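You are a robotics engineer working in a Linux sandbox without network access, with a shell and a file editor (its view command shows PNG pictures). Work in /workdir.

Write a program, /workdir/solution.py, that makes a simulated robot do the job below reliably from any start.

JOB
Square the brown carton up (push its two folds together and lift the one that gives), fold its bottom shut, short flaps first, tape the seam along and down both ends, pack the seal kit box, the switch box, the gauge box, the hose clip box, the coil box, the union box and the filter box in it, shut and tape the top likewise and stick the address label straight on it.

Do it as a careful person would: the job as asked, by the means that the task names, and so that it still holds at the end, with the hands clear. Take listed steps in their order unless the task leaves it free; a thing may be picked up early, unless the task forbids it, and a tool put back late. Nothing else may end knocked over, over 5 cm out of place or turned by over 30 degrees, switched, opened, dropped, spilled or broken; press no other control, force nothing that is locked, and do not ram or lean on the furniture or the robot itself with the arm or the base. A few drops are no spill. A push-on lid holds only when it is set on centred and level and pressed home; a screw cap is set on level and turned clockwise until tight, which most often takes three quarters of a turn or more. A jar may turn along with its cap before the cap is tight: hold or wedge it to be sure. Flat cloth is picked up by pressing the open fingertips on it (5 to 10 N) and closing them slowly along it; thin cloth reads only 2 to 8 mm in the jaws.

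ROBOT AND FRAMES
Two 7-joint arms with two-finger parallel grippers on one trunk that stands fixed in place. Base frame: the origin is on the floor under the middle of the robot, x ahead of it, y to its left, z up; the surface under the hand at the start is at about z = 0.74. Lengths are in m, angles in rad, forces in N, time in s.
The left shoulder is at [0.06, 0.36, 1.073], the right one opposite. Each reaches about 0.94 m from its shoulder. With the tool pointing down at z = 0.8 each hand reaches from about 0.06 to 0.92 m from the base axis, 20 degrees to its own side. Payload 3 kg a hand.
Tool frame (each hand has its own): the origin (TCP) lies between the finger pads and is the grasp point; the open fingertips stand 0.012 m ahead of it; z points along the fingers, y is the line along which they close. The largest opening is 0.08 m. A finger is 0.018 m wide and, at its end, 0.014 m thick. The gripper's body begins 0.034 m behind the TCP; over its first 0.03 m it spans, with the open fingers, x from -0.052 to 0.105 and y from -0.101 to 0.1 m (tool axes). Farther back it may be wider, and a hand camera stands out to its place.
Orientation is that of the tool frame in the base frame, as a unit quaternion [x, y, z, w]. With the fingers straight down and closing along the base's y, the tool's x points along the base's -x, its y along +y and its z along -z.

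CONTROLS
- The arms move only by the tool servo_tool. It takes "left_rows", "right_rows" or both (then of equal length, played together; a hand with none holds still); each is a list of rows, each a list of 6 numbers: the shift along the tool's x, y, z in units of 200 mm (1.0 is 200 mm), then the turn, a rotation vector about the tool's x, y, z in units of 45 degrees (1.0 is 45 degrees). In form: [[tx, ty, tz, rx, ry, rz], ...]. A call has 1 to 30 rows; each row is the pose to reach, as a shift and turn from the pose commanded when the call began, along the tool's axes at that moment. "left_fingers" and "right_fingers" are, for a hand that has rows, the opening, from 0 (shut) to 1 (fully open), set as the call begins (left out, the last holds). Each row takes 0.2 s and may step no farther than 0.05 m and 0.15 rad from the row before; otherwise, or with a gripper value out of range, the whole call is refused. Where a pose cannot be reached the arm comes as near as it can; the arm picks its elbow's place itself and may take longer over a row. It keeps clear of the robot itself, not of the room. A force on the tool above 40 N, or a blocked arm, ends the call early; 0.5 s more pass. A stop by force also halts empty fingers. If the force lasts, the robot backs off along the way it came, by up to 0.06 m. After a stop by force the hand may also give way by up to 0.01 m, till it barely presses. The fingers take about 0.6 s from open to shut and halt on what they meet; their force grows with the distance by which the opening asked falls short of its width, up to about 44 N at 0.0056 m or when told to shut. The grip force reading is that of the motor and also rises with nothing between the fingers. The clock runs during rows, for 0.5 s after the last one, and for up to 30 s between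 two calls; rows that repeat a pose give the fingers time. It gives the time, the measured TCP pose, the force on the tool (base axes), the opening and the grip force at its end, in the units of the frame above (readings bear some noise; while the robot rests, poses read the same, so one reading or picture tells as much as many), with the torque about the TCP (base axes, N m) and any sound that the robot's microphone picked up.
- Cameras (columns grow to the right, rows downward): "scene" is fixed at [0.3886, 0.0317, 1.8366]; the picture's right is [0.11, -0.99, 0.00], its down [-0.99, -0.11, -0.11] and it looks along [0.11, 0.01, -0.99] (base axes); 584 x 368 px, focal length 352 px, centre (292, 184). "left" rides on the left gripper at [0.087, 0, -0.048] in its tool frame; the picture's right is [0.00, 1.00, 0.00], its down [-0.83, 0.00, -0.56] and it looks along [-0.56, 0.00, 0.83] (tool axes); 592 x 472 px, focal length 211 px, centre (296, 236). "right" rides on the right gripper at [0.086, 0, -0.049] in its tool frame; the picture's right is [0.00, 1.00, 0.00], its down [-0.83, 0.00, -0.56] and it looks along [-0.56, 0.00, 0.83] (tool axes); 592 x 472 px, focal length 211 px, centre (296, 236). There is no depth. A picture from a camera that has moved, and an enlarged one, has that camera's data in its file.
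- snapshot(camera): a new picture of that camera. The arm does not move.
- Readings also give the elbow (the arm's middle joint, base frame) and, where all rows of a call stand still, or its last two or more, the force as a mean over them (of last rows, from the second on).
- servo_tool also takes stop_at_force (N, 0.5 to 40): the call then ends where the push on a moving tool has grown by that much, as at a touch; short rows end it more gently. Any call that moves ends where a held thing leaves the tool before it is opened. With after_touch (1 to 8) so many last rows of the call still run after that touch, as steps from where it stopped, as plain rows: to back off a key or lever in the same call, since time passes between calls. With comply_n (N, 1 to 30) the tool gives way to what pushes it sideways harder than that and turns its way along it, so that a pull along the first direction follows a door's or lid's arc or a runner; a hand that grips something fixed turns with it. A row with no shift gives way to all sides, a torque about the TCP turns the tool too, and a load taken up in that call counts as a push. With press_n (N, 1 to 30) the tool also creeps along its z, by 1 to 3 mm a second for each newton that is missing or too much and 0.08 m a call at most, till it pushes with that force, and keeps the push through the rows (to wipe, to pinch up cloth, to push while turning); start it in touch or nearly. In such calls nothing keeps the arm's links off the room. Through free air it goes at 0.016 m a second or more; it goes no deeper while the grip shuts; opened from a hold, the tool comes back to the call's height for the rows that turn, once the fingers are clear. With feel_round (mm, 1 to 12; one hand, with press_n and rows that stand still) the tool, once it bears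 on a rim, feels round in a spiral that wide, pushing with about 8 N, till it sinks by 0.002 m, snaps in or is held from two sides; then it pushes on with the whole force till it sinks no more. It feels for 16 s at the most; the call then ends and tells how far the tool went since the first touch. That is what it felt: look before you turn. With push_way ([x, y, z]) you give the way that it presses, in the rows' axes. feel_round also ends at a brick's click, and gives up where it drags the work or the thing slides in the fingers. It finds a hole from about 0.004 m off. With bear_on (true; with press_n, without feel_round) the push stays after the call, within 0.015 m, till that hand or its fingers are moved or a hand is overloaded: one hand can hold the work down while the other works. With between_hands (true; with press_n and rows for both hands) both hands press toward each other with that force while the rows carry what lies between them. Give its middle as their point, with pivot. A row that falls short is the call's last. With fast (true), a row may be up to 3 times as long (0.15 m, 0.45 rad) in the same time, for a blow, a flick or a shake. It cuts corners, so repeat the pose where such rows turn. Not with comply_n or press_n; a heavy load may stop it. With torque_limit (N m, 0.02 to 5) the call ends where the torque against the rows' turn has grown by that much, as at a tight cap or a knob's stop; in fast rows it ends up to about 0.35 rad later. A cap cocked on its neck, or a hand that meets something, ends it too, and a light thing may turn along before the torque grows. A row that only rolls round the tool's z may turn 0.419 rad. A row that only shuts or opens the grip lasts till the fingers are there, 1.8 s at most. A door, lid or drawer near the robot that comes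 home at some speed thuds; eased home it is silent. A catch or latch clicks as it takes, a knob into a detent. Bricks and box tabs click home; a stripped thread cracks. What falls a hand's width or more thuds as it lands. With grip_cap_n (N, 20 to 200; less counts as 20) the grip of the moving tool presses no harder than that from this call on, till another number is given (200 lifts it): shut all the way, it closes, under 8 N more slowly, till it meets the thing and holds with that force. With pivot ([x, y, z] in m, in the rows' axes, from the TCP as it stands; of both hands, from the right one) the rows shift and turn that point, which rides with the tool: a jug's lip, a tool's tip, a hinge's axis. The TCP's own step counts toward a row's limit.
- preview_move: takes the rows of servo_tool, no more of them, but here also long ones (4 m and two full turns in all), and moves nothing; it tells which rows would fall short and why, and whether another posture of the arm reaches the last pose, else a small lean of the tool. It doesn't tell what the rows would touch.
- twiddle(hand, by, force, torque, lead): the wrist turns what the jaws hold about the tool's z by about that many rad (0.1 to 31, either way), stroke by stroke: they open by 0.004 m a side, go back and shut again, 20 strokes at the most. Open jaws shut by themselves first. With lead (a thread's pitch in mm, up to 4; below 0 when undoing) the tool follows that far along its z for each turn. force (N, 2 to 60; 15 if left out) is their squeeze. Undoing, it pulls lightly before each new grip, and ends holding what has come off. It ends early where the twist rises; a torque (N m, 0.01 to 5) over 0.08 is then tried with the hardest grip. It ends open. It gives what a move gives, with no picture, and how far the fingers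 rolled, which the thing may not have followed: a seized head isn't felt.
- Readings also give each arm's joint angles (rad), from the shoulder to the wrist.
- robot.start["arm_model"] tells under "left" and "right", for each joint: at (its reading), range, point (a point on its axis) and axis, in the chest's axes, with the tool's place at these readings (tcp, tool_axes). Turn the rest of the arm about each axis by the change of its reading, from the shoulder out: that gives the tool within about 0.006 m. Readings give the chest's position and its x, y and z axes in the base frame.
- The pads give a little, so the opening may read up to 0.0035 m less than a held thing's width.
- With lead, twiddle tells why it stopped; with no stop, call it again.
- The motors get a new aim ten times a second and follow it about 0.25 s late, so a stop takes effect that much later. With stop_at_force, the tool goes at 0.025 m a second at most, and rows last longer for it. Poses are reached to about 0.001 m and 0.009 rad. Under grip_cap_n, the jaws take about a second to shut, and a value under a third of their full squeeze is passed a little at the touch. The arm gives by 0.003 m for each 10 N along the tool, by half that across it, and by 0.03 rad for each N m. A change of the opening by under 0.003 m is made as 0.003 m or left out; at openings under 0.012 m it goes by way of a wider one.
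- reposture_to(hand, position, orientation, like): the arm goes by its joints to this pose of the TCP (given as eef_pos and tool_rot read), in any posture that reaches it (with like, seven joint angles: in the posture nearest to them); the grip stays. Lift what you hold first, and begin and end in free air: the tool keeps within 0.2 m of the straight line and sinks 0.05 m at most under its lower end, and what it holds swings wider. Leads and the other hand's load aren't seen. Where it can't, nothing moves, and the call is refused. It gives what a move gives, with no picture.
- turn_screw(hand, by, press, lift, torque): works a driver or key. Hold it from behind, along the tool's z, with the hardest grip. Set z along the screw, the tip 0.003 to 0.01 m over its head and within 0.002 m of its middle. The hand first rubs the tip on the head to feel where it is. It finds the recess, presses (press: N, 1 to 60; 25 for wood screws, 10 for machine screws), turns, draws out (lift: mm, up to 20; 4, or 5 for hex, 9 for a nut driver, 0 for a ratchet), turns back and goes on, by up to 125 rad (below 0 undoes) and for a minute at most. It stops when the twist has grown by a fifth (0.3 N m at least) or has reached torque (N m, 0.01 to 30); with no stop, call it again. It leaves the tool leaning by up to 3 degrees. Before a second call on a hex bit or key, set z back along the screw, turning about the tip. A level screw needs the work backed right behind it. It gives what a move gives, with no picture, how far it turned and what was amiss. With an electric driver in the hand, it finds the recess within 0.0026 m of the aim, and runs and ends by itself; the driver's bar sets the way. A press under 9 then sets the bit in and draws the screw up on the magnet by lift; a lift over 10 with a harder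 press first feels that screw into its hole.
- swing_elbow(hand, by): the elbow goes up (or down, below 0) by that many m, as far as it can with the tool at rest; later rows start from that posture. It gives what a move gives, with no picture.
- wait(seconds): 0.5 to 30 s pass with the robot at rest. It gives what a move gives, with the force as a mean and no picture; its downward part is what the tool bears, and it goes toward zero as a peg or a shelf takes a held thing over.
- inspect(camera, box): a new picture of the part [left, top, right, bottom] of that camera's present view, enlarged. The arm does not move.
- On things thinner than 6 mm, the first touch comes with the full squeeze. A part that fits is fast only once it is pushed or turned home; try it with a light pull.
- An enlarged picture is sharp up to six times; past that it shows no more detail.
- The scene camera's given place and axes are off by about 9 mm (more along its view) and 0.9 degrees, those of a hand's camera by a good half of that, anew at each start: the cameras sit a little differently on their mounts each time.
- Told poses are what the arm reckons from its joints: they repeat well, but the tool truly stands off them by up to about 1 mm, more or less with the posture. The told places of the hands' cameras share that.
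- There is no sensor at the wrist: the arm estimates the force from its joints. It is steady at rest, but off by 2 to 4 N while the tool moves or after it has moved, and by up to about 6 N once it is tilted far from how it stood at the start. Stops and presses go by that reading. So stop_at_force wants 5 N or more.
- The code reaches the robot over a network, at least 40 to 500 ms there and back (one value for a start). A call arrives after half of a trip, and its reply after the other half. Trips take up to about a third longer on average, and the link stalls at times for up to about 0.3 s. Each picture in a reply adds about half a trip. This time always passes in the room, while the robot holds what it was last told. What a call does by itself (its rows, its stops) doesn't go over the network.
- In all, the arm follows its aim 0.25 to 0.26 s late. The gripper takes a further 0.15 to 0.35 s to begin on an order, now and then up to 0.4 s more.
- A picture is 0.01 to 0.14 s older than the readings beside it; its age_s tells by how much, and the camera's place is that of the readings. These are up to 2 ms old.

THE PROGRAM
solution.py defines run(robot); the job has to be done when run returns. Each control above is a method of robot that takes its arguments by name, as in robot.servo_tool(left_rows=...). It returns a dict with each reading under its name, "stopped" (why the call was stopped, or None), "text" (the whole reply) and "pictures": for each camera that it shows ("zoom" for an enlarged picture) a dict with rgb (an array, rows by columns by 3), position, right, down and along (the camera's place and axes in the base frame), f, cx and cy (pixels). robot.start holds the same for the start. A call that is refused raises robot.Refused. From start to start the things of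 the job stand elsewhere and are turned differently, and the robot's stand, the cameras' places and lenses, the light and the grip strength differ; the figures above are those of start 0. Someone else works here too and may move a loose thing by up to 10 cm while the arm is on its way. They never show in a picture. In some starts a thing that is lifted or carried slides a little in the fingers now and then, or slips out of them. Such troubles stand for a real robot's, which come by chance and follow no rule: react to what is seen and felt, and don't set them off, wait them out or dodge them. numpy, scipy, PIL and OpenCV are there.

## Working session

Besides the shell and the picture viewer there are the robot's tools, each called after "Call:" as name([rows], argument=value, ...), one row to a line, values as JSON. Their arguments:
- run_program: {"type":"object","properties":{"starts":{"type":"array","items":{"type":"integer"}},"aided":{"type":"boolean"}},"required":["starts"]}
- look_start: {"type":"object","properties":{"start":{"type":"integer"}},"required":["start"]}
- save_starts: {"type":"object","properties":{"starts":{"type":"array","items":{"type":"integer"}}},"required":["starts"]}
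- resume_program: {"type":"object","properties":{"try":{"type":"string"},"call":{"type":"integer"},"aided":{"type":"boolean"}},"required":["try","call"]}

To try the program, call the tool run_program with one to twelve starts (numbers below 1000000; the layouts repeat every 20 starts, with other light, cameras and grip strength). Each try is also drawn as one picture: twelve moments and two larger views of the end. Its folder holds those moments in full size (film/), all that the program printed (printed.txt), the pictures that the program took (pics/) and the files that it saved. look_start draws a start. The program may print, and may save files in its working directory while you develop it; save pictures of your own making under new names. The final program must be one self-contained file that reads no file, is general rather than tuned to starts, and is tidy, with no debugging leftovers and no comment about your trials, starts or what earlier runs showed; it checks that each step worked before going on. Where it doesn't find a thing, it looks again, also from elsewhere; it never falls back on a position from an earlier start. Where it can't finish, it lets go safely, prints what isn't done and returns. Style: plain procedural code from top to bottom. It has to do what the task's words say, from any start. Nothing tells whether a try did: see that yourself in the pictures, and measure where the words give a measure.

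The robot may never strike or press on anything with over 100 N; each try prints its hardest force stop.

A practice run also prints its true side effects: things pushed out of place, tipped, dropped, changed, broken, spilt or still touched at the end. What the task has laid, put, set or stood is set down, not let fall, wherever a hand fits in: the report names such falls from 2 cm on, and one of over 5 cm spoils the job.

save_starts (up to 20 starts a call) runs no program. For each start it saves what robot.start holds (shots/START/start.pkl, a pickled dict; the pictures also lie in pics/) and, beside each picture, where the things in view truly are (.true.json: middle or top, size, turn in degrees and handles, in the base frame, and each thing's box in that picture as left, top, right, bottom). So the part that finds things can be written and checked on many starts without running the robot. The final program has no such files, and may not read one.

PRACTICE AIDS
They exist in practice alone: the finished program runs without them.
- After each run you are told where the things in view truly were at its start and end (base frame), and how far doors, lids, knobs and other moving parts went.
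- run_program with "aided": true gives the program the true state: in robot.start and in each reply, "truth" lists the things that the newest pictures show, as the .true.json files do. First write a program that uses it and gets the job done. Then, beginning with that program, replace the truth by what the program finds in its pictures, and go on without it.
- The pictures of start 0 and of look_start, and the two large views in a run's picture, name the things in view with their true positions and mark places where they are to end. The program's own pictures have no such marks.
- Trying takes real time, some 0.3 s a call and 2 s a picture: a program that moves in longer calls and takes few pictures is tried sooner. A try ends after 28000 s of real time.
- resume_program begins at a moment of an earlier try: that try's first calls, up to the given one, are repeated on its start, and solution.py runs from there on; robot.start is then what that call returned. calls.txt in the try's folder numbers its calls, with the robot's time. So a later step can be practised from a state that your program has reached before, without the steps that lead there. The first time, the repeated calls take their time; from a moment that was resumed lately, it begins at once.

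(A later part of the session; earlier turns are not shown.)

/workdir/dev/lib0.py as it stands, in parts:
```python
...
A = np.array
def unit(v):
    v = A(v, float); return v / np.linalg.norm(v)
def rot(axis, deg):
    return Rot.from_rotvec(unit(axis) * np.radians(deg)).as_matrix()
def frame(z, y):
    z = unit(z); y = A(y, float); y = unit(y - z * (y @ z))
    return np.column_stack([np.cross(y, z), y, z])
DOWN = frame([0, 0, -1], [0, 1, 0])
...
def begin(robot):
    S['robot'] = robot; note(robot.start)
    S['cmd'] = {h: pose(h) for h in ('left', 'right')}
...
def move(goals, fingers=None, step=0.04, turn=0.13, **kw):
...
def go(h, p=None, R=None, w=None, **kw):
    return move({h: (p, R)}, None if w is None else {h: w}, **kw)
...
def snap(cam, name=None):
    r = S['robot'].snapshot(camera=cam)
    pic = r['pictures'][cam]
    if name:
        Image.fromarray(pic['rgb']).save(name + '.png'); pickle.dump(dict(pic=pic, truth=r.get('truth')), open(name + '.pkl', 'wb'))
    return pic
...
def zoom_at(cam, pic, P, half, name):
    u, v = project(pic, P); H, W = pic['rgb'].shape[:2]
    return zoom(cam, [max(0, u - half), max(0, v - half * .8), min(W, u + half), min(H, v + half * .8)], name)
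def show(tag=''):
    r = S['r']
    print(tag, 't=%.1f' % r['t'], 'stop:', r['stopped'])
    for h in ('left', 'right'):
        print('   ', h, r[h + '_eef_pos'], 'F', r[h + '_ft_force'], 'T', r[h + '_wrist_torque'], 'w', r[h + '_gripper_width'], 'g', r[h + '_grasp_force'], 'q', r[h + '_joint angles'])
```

Call:
run_program(starts=[6], aided=true)

```text
start 6: the program ran to its end; ended at 10 s after 13 calls; force stops 0; side effects: none; picture: runs/003_start6/film.png
truly, at the start (base frame, m): brown carton middle [0.56, -0.015, 0.742], turned -90.0 degrees; seal kit box middle [0.486, 0.382, 0.752], turned 154.0 degrees; brown carton inside top [0.515, -0.015, 0.828], turned -90.0 degrees; switch box middle [0.606, 0.164, 0.754], turned -69.0 degrees; gauge box middle [0.777, 0.327, 0.758], turned 170.0 degrees; hose clip box middle [0.631, 0.281, 0.755], turned 81.0 degrees; coil box middle [0.767, 0.029, 0.76], turned 60.0 degrees; union box middle [0.738, 0.112, 0.753], turned 97.0 degrees; filter box middle [0.439, 0.289, 0.759], turned 90.0 degrees; address label middle [0.79, -0.3, 0.815], turned -90.0 degrees; brown carton back top flap middle [0.654, -0.185, 0.752], turned to 0.0 degrees (shut 90.0, open 0.0); brown carton back wall middle [0.56, -0.185, 0.752], turned to 178.0 degrees (shut 90.0, open 0.0); brown carton back bottom flap middle [0.466, -0.185, 0.752], turned to 0.0 degrees (shut 90.0, open 0.0); label feeder middle [0.816, -0.3, 0.777], turned -90.0 degrees; blue tape gun middle [0.579, -0.453, 0.769], turned 5.0 degrees; brown carton front top flap middle [0.654, -0.015, 0.742], turned to 0.0 degrees (shut 90.0, open 0.0)
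truly, at the end (base frame, m): seal kit box middle [0.486, 0.382, 0.752], turned 154.0 degrees; switch box middle [0.606, 0.164, 0.754], turned -69.0 degrees; gauge box middle [0.777, 0.327, 0.758], turned 170.0 degrees; hose clip box middle [0.631, 0.281, 0.755], turned 81.0 degrees; coil box middle [0.767, 0.029, 0.76], turned 60.0 degrees; union box middle [0.738, 0.112, 0.753], turned 97.0 degrees; filter box middle [0.439, 0.289, 0.759], turned 90.0 degrees; address label middle [0.79, -0.3, 0.815], turned -90.0 degrees; brown carton back top flap middle [0.654, -0.185, 0.752], turned to 0.0 degrees (shut 90.0, open 0.0); label feeder middle [0.816, -0.3, 0.777], turned -90.0 degrees; blue tape gun middle [0.579, -0.453, 0.769], turned 5.0 degrees; brown carton back wall middle [0.56, -0.185, 0.752], turned to 178.0 degrees (shut 90.0, open 0.0); brown carton back bottom flap middle [0.466, -0.185, 0.752], turned to 0.0 degrees (shut 90.0, open 0.0); brown carton left top flap middle [0.65, 0.02, 0.749], turned to 0.0 degrees (shut 90.0, open 0.0); leaflet middle [0.919, 0.04, 0.873], turned -90.0 degrees; brown carton front top flap middle [0.654, -0.015, 0.742], turned to 0.0 degrees (shut 90.0, open 0.0)
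truly, parts that move: brown carton back top flap turns from 90 (shut) to 0 (open) degrees: 0 at the start, 0 to 0 on the way, 0 at the end; brown carton back wall turns from 90 (shut) to 0 (open) degrees: 178 at the start, 178 to 178 on the way, 178 at the end; brown carton back bottom flap turns from 90 (shut) to 0 (open) degrees: 0 at the start, 0 to 0 on the way, 0 at the end; brown carton front top flap turns from 90 (shut) to 0 (open) degrees: 0 at the start, 0 to 0 on the way, 0 at the end; brown carton left top flap turns from 90 (shut) to 0 (open) degrees: 0 at the start, 0 to 0 on the way, 0 at the end; brown carton left wall turns from 90 (shut) to 0 (open) degrees: 2 at the start, 2 to 2 on the way, 2 at the end; brown carton right wall turns from 90 (shut) to 0 (open) degrees: 2 at the start, 2 to 2 on the way, 2 at the end; brown carton right top flap turns from 90 (shut) to 0 (open) degrees: -0 at the start, -0 to -0 on the way, -0 at the end
54.0, 'tilt': 0, 'foot_top_z': [0.74, 0.764]}, {'name': 'brown carton inside', 'top': [0.515, -0.015, 0.828], 'size': [0.228, 0.158], 'yaw': -90.0}, {'name': 'switch box', 'centre': [0.606, 0.164, 0.754], 'size': [0.072, 0.042, 0.028], 'yaw': -69.0, 'tilt': 0, 'foot_top_z': [0.74, 0.768]}, {'name': 'gauge box', 'centre': [0.777, 0.327, 0.758], 'size': [0.055, 0.055, 0.036], 'yaw': 170.0, 'tilt': 0, 'foot_top_z': [0.74, 0.776]}, {'name': 'hose clip box', 'centre': [0.631, 0.281, 0.755], 'size': [0.06, 0.048, 0.03], 'yaw': 81.0, 'tilt': 0, 'foot_top_z': [0.74, 0.77]}, {'name': 'coil box', 'centre': [0.767, 0.029, 0.76], 'size': [0.052, 0.046, 0.04], 'yaw': 60.0, 'tilt': 0, 'foot_top_z': [0.74, 0.78]}, {'name': 'union box', 'centre': [0.738, 0.112, 0.753], 'size': [0.058, 0.04, 0.026], 'yaw': 97.0, 'tilt': 0, 'foot_top_z':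 [0.74, 0.766]}, {'name': 'filter box', 'centre': [0.439, 0.289, 0.759], 'size': [0.042, 0.042, 0.038], 'yaw': 90.0, 'tilt': 0, 'foot_top_z': [0.74, 0.778]}, {'name': 'address label', 'centre': [0.79, -0.3, 0.815], 'size': [0.076, 0.114, 0.0], 'yaw': -90.0, 'tilt': 0, 'foot_top_z': [0.814, 0.816]}, {'name': 'brown carton right top flap', 'centre': [0.65, -0.22, 0.745], 'handles': [[0.685, -0.22, 0.745]], 'moves': 'turns', 'axis': [0.0, -1.0, 0.03], 'pivot': [0.607, -0.22, 0.745], 'now': -0.0, 'shut_open': [90.0, 0.0]}, {'name': 'brown carton back top flap', 'centre': [0.654, -0.185, 0.752], 'handles': [[0.689, -0.185, 0.752]], 'moves': 'turns', 'axis': [0.0, 1.0, 0.0], 'pivot': [0.611, -0.185, 0.752], 'now': 0.0, 'shut_open': [90.0, 0.0]}, {'name': 'brown carton right wall', 'centre': [0.56, -0.22, 0.745], 'moves': 'turns', 'axis': [-1.0, 0.0, 0.0], 'pivot': [0.56, -0.135, 0.743], 'now': 2.0, 'shut_open': [90.0, 0.0]}, {'name': 'label feeder', 'centre': [0.816, -0.3, 0.777], 'size': [0.12, 0.118, 0.075], 'yaw': -90.0, 'tilt': 0, 'foot_top_z': [0.74, 0.815]}, {'name': 'blue tape gun', 'centre': [0.579, -0.453, 0.769], 'size': [0.307, 0.125, 0.058], 'yaw': 5.0, 'tilt': 0, 'foot_top_z': [0.74, 0.798], 'handles': [[0.487, -0.478, 0.769]]}, {'name': 'brown carton back wall', 'centre': [0.56, -0.185, 0.752], 'moves': 'turns', 'axis': [-1.0, 0.0, 0.0], 'pivot': [0.56, -0.305, 0.75], 'now': 178.0, 'shut_open': [90.0, 0.0]}, {'name': 'brown carton right bottom flap', 'centre': [0.47, -0.22, 0.745], 'handles': [[0.435, -0.193, 0.744]], 'moves': 'turns', 'axis': [0.0, 1.0, -0.03], 'pivot': [0.513, -0.22, 0.745], 'now': -0.0, 'shut_open': [90.0, 0.0]}]
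```

```bash
cd /workdir/runs/003_start6; ls . pics film; cat calls.txt | cut -c1-300; cut -c1-400 printed.txt | head -60
```

```text
.:
calls.txt
film
film.png
gun0.pkl
gun0.png
gun1.pkl
gun1.png
gun2.pkl
gun2.png
lab0.pkl
lab0.png
lab1.pkl
lab1.png
leaf.pkl
leaf.png
leaf1.pkl
leaf1.png
leaf2.pkl
leaf2.png
leaf3.pkl
leaf3.png
leaf4.pkl
leaf4.png
pics
printed.txt
solution.py

film:
00_0s.png
01_0s.png
02_5s.png
03_5s.png
04_5s.png
05_5s.png
06_10s.png
07_10s.png
08_10s.png
09_10s.png
10_10s.png
11_10s.png

pics:
000_left.json
000_left.png
000_right.json
000_right.png
000_scene.json
000_scene.png
002_left.json
002_left.png
003_zoom.json
003_zoom.png
004_zoom.json
004_zoom.png
005_zoom.json
005_zoom.png
006_zoom.json
006_zoom.png
007_right.json
007_right.png
010_right.json
010_right.png
011_zoom.json
011_zoom.png
013_right.json
013_right.png
014_zoom.json
014_zoom.png
1 3.3 s servo_tool
2 3.5 s snapshot
3 3.8 s inspect
4 4.1 s inspect
5 4.4 s inspect
6 4.8 s inspect
7 5.1 s snapshot
8 7.5 s servo_tool
9 7.6 s snapshot
10 7.9 s inspect
11 9.7 s servo_tool
12 9.8 s snapshot
13 10.2 s inspect
dict_keys(['stopped', 'text', 't', 'left_eef_pos', 'left_tool_rot', 'left_ft_force', 'left_wrist_torque', 'left_gripper_width', 'left_grasp_force', 'left_joint angles', 'left_elbow', 'right_eef_pos', 'right_tool_rot', 'right_ft_force', 'right_wrist_torque', 'right_gripper_width', 'right_grasp_force', 'right_joint angles', 'right_elbow', 'chest position', 'chest axes', 'truth', 'pictures', 'arm_mod
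[{'name': 'brown carton', 'centre': [0.56, -0.015, 0.742], 'size': [0.24, 0.101, 0.004], 'yaw': -90.0, 'tilt': 0, 'foot_top_z': [0.74, 0.743]}, {'name': 'seal kit box', 'centre': [0.486, 0.382, 0.752], 'size': [0.09, 0.052, 0.024], 'yaw': 154.0, 'tilt': 0, 'foot_top_z': [0.74, 0.764]}, {'name': 'brown carton inside', 'top': [0.515, -0.015, 0.828], 'size': [0.228, 0.158], 'yaw': -90.0}, {'name': 's
t: 3.3
left_eef_pos: [0.6994, 0.0411, 1.0294]
left_tool_rot: [0.0, 0.991, 0.001, 0.131]
left_ft_force: [0.9, -0.2, 0.2]
left_wrist_torque: [0.04, 0.23, 0.11]
left_gripper_width: 0.0801
left_grasp_force: 0.1
left_joint angles: [0.328, 0.435, 0.182, 1.651, -0.267, 0.845, 0.641]
left_elbow: [0.2508, 0.2791, 1.325]
right_eef_pos: [0.5996, -0.4486, 0.9795]
right_tool_rot: [0.0, 1.0, 0.0, 0.0]
right_ft_force: [1.0, 0.7, 0.9]
right_wrist_torque: [-0.19, 0.22, 0.0]
right_gripper_width: 0.0801
right_grasp_force: 0.1
right_joint angles: [-0.056, 0.108, -0.108, 2.185, 0.014, 0.85, -0.173]
right_elbow: [0.1749, -0.3751, 1.3781]
left joints allow a turn about the tool's z of: [4.538, -1.571]
right joints allow a turn about the tool's z of: [2.269, -3.491]
chest position: [0.0, -0.0001, 1.0732]
chest axes: [[1.0, 0.0, 0.0], [0.0, 1.0, 0.0001], [0.0, -0.0001, 1.0]]
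dict_keys(['stopped', 'text', 't', 'left_eef_pos', 'left_tool_rot', 'left_ft_force', 'left_wrist_torque', 'left_gripper_width', 'left_grasp_force', 'left_joint angles', 'left_elbow', 'right_eef_pos', 'right_tool_rot', 'right_ft_force', 'right_wrist_torque', 'right_gripper_width', 'right_grasp_force', 'right_joint angles', 'right_elbow', "left joints allow a turn about the tool's z of", "right join
 t=9.7 stop: None
    left [0.7001, 0.0413, 1.0301] F [1.0, 0.3, -1.2] T [-0.13, 0.22, 0.11] w 0.0801 g 0.0 q [0.328, 0.436, 0.182, 1.648, -0.267, 0.846, 0.639]
    right [0.6596, -0.3, 0.8804] F [0.2, -0.2, 1.3] T [-0.12, 0.11, -0.02] w 0.0801 g 0.0 q [0.117, 0.421, -0.017, 2.018, 0.007, 0.707, 0.099]
[{'name': 'seal kit box', 'centre': [0.486, 0.382, 0.752], 'size': [0.09, 0.052, 0.024], 'yaw': 154.0, 'tilt': 0, 'foot_top_z': [0.74, 0.764]}, {'name': 'brown carton inside', 'top': [0.515, -0.015, 0.828], 'size': [0.228, 0.158], 'yaw': -90.0}, {'name': 'switch box', 'centre': [0.606, 0.164, 0.754], 'size': [0.072, 0.042, 0.028], 'yaw': -69.0, 'tilt': 0, 'foot_top_z': [0.74, 0.768]}, {'name': 'ga
```

View /workdir/runs/003_start6/film.png

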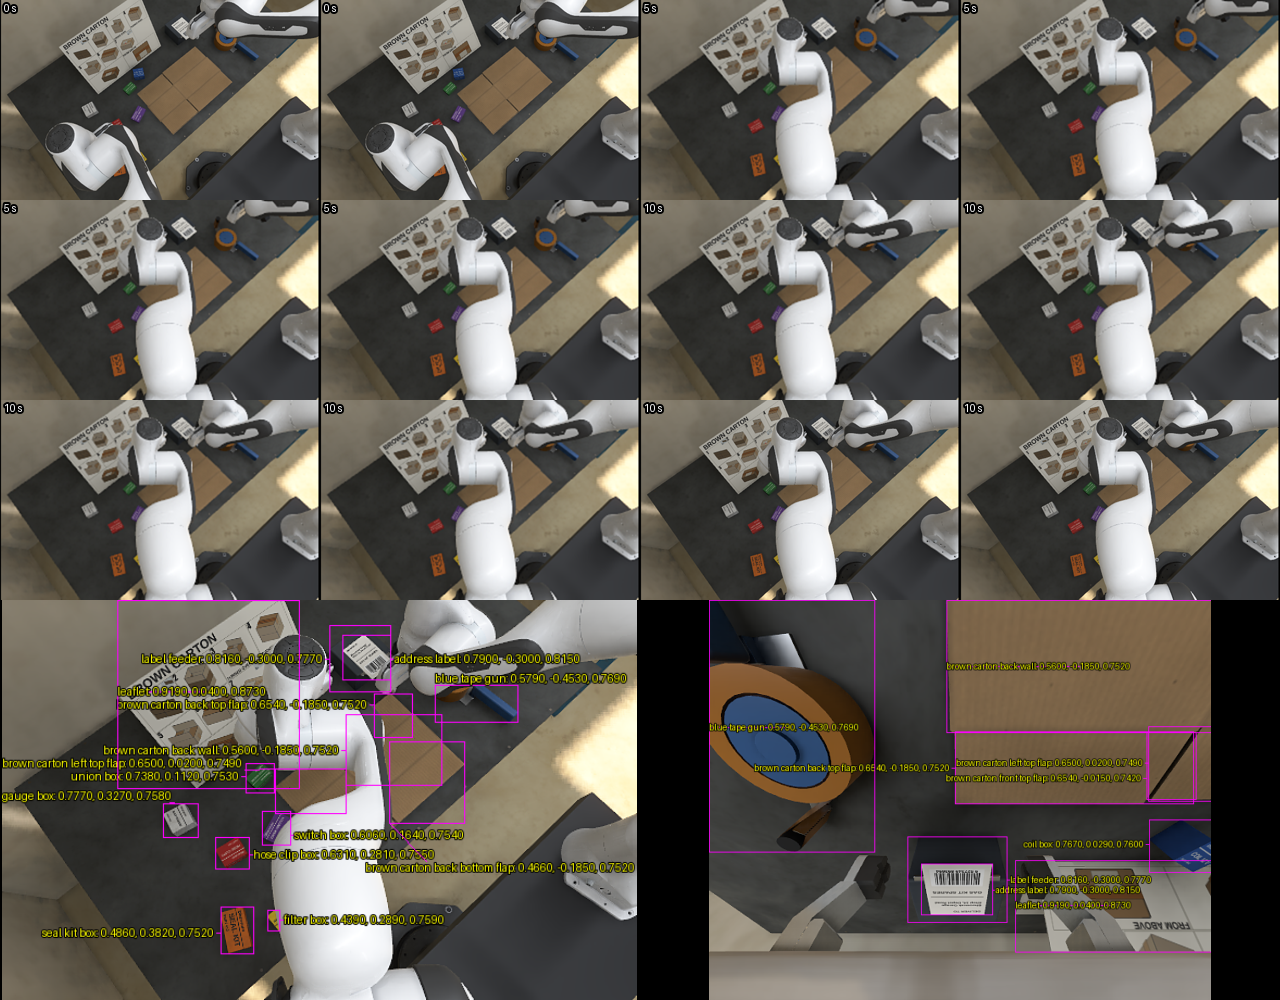

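```bash
cd /workdir; cat > dev/mont.py <<'EOF'
import sys
from PIL import Image, ImageDraw
# usage: mont.py out cols [r] [sN] files...
out=sys.argv[1]; cols=int(sys.argv[2]); fs=sys.argv[3:]
rotate=False; sc=1.0
if fs[0]=='r': rotate=True; fs=fs[1:]
if fs[0].startswith('s') and fs[0][1:].replace('.','').isdigit(): sc=float(fs[0][1:]); fs=fs[1:]
ims=[Image.open(f).convert('RGB') for f in fs]
if rotate: ims=[i.rotate(180) for i in ims]
if sc!=1: ims=[i.resize((int(i.width*sc),int(i.height*sc)),Image.LANCZOS) for i in ims]
w=max(i.width for i in ims); h=max(i.height for i in ims)
W=Image.new('RGB',(w*cols,h*((len(ims)+cols-1)//cols)))
for k,i in enumerate(ims):
    W.paste(i,((k%cols)*w,(k//cols)*h))
    d=ImageDraw.Draw(W); t='/'.join(fs[k].split('/')[-2:]).replace('.png','')
    d.rectangle([(k%cols)*w,(k//cols)*h,(k%cols)*w+6*len(t)+4,(k//cols)*h+12],fill='black'); d.text(((k%cols)*w+2,(k//cols)*h),t,fill='yellow')
W.save(out); print(W.size)
EOF
cd runs/003_start6; python3 ../../dev/mont.py ../../tmp/a.png 2 r leaf4.png leaf3.png leaf2.png leaf1.png;  python3 ../../dev/mont.py ../../tmp/b.png 3 r leaf.png gun0.png gun1.png gun2.png lab0.png lab1.png
```

```text
(1184, 944)
(1776, 944)
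```

View /workdir/tmp/a.png

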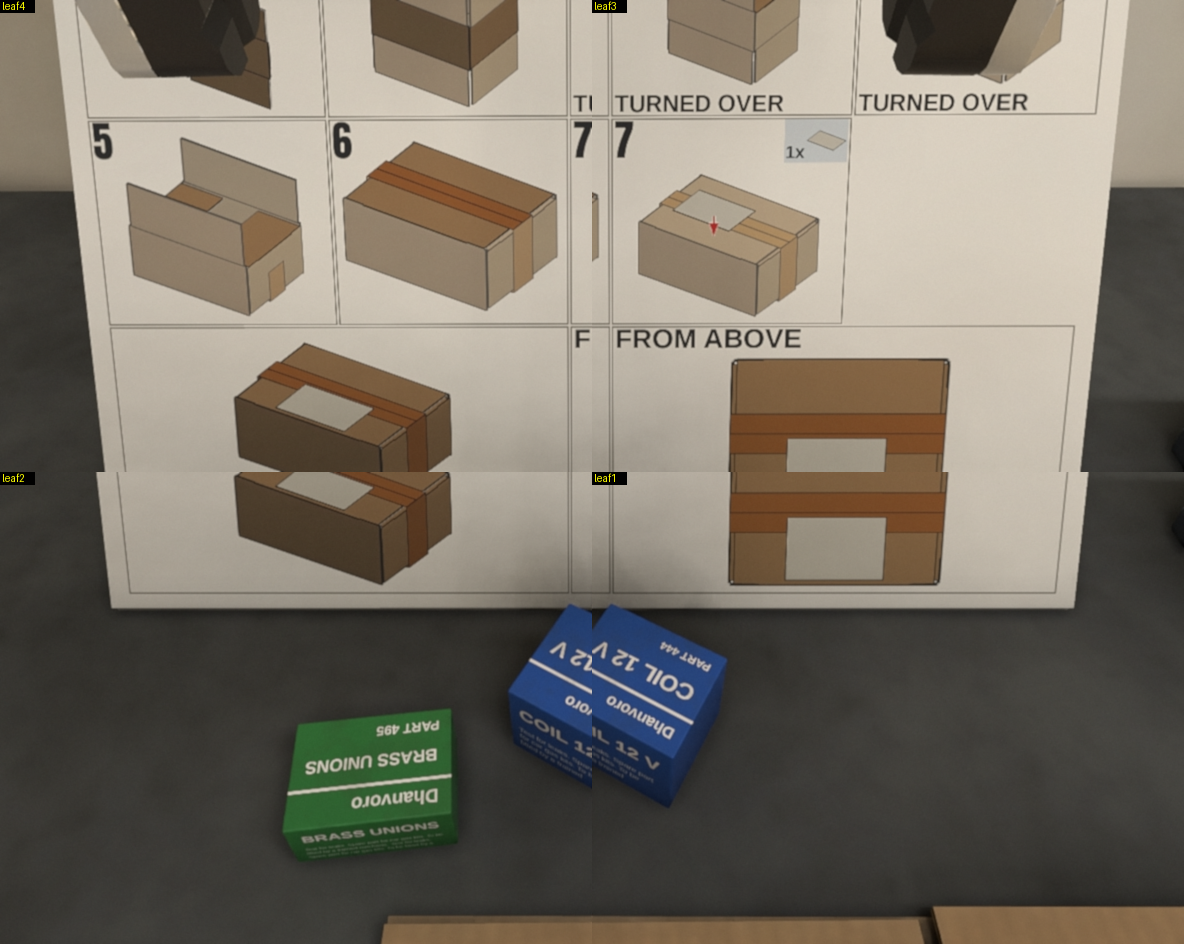

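View /workdir/tmp/b.png

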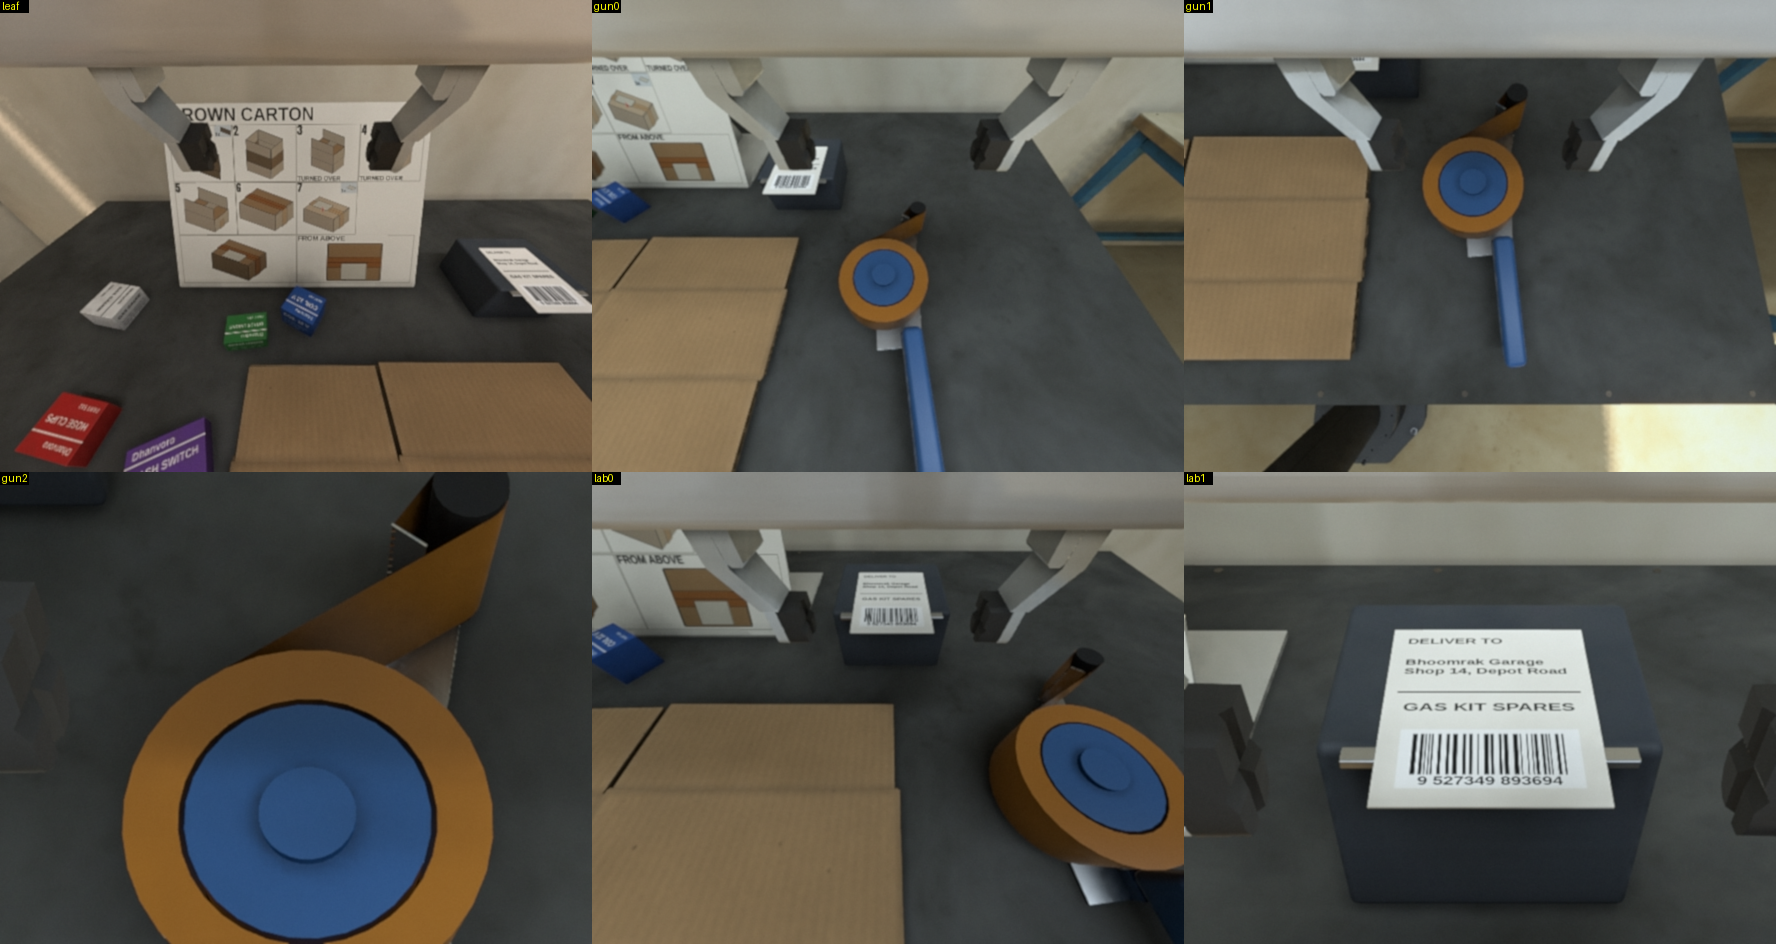

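```bash
cd /workdir; cat >> dev/lib0.py <<'EOF'
CAMP = A([0.0865, 0, -0.0485]); CAMA = unit([-0.56, 0, 0.83])
def look_pose(target, along, dist, yaxis):
    """tool pose whose camera looks along `along` at target from dist; tool y ~ yaxis"""
    Fw = frame(along, yaxis); Fc = frame(CAMA, [0, 1, 0])
    R = Fw @ Fc.T
    return A(target, float) - unit(along) * dist - R @ CAMP, R
EOF
cat > dev/p2.py <<'EOF'
def run(robot):
    begin(robot)
    R = rot([0,1,0], -10) @ DOWN
    r = move({'left': ([0.72, 0.04, 1.12], R), 'right': ([0.6,-0.45,0.98], DOWN)})
    pic = snap('left', 'leaf')
    zoom_at('left', pic, [0.96, 0.14, 0.94], 60, 'leaf1')
    zoom_at('left', pic, [0.96, -0.06, 0.94], 60, 'leaf2')
    go('left', [0.5,0.3,1.05], DOWN)
    T = A([0.70,-0.46,0.77])
    k=0
    for tgt, along, d, y in [(T,[0,0,-1],0.17,[0,1,0]), ([0.6,-0.45,0.77],[0,0,-1],0.25,[0,1,0]), (T,[0.2,-0.7,-0.7],0.2,[1,0,0]), (T,[0,-0.9,-0.45],0.2,[1,0,0]), ([0.62,-0.44,0.76],[0,-0.9,-0.45],0.2,[1,0,0]), (T,[0,0,-1],0.25,[0,1,0]),(T,[0,0.8,-0.6],0.2,[-1,0,0]),([0.62,-0.46,0.76],[0,0.8,-0.6],0.2,[-1,0,0]), (T,[0,0,-1],0.25,[0,1,0])]:
        p,R = look_pose(tgt, along, d, y)
        go('right', p, R)
        pic = snap('right', f'g{k}')
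        zoom_at('right', pic, tgt, 70, f'gz{k}')
        k+=1
    p,R = look_pose([0.56,-0.305,0.75],[0,0.9,-0.4],0.25,[-1,0,0])
    go('right', p+[0,0,0.03], R)
    pic = snap('right', f'c0'); zoom_at('right', pic, [0.56,-0.305,0.75], 90, 'cz0')
    go('right', [0.6,-0.4,1.0], DOWN)
    p,R = look_pose([0.43,-0.27,0.75],[0.9,0,-0.4],0.15,[0,1,0])
    go('right', p+[0,0,0.1], R); go('right', p, R)
    pic = snap('right', f'c1'); zoom_at('right', pic, [0.43,-0.27,0.75], 70, 'cz1')
    go('right', p+[0,0.33,0], R)
    pic = snap('right', f'c2'); zoom_at('right', pic, [0.43,0.07,0.75], 70, 'cz2')
    show()
EOF
cat dev/lib0.py dev/p2.py > solution.py
```

```text
(no output)
```

Call:
run_program(starts=[6])

```text
start 6: the program ran to its end; ended at 57 s after 43 calls; force stops 0; side effects: none; picture: runs/004_start6/film.png
truly, at the start (base frame, m): brown carton middle [0.56, -0.015, 0.742], turned -90.0 degrees; seal kit box middle [0.486, 0.382, 0.752], turned 154.0 degrees; brown carton inside top [0.515, -0.015, 0.828], turned -90.0 degrees; switch box middle [0.606, 0.164, 0.754], turned -69.0 degrees; gauge box middle [0.777, 0.327, 0.758], turned 170.0 degrees; hose clip box middle [0.631, 0.281, 0.755], turned 81.0 degrees; coil box middle [0.767, 0.029, 0.76], turned 60.0 degrees; union box middle [0.738, 0.112, 0.753], turned 97.0 degrees; filter box middle [0.439, 0.289, 0.759], turned 90.0 degrees; address label middle [0.79, -0.3, 0.815], turned -90.0 degrees; brown carton back top flap middle [0.654, -0.185, 0.752], turned to 0.0 degrees (shut 90.0, open 0.0); brown carton back wall middle [0.56, -0.185, 0.752], turned to 178.0 degrees (shut 90.0, open 0.0); brown carton back bottom flap middle [0.466, -0.185, 0.752], turned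 to 0.0 degrees (shut 90.0, open 0.0); label feeder middle [0.816, -0.3, 0.777], turned -90.0 degrees; blue tape gun middle [0.579, -0.453, 0.769], turned 5.0 degrees; brown carton front top flap middle [0.654, -0.015, 0.742], turned to 0.0 degrees (shut 90.0, open 0.0)
truly, at the end (base frame, m): brown carton middle [0.56, -0.015, 0.742], turned -90.0 degrees; brown carton inside top [0.515, -0.015, 0.828], turned -90.0 degrees; switch box middle [0.606, 0.164, 0.754], turned -69.0 degrees; gauge box middle [0.777, 0.327, 0.758], turned 170.0 degrees; hose clip box middle [0.631, 0.281, 0.755], turned 81.0 degrees; coil box middle [0.767, 0.029, 0.76], turned 60.0 degrees; union box middle [0.738, 0.112, 0.753], turned 97.0 degrees; filter box middle [0.439, 0.289, 0.759], turned 90.0 degrees; address label middle [0.79, -0.3, 0.815], turned -90.0 degrees; brown carton left bottom flap middle [0.47, 0.02, 0.749], turned to 0.0 degrees (shut 90.0, open 0.0); brown carton front bottom flap middle [0.466, -0.015, 0.742], turned to 0.0 degrees (shut 90.0, open 0.0); brown carton left wall middle [0.56, 0.02, 0.749], turned to 2.0 degrees (shut 90.0, open 0.0); brown carton back bottom flap middle [0.466, -0.185, 0.752], turned to 0.0 degrees (shut 90.0, open 0.0); brown carton left top flap middle [0.65, 0.02, 0.749], turned to 0.0 degrees (shut 90.0, open 0.0); brown carton front top flap middle [0.654, -0.015, 0.742], turned to 0.0 degrees (shut 90.0, open 0.0); brown carton right bottom flap middle [0.47, -0.22, 0.745], turned to -0.0 degrees (shut 90.0, open 0.0)
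truly, parts that move: brown carton back top flap turns from 90 (shut) to 0 (open) degrees: 0 at the start, 0 to 0 on the way, 0 at the end; brown carton back wall turns from 90 (shut) to 0 (open) degrees: 178 at the start, 178 to 178 on the way, 178 at the end; brown carton back bottom flap turns from 90 (shut) to 0 (open) degrees: 0 at the start, 0 to 0 on the way, 0 at the end; brown carton front top flap turns from 90 (shut) to 0 (open) degrees: 0 at the start, 0 to 0 on the way, 0 at the end; brown carton left top flap turns from 90 (shut) to 0 (open) degrees: 0 at the start, 0 to 0 on the way, 0 at the end; brown carton left bottom flap turns from 90 (shut) to 0 (open) degrees: 0 at the start, 0 to 0 on the way, 0 at the end; brown carton left wall turns from 90 (shut) to 0 (open) degrees: 2 at the start, 2 to 2 on the way, 2 at the end; brown carton right top flap turns from 90 (shut) to 0 (open) degrees: -0 at the start, -0 to -0 on the way, -0 at the end
 t=56.1 stop: None
    left [0.5014, 0.2993, 1.0499] F [-0.8, 0.0, -2.1] T [0.03, -0.12, 0.18] w 0.0801 g 0.0 q [0.075, -0.283, 0.059, 2.436, 0.023, 0.986, 0.119]
    right [0.3856, 0.0611, 0.8124] F [-0.4, -0.2, 1.7] T [-0.17, 0.11, 0.02] w 0.0801 g 0.0 q [-1.587, -0.766, 2.763, 1.89, 2.4, -0.466, -1.178]
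```

```bash
cd /workdir/runs/004_start6; python3 ../../dev/mont.py ../../tmp/a.png 3 r g0.png gz0.png g1.png gz2.png gz3.png gz4.png g3.png gz6.png gz7.png;  python3 ../../dev/mont.py ../../tmp/b.png 3 r leaf1.png leaf2.png leaf.png c0.png c1.png c2.png cz0.png cz1.png cz2.png
```

```text
(1776, 1416)
(1776, 1416)
```

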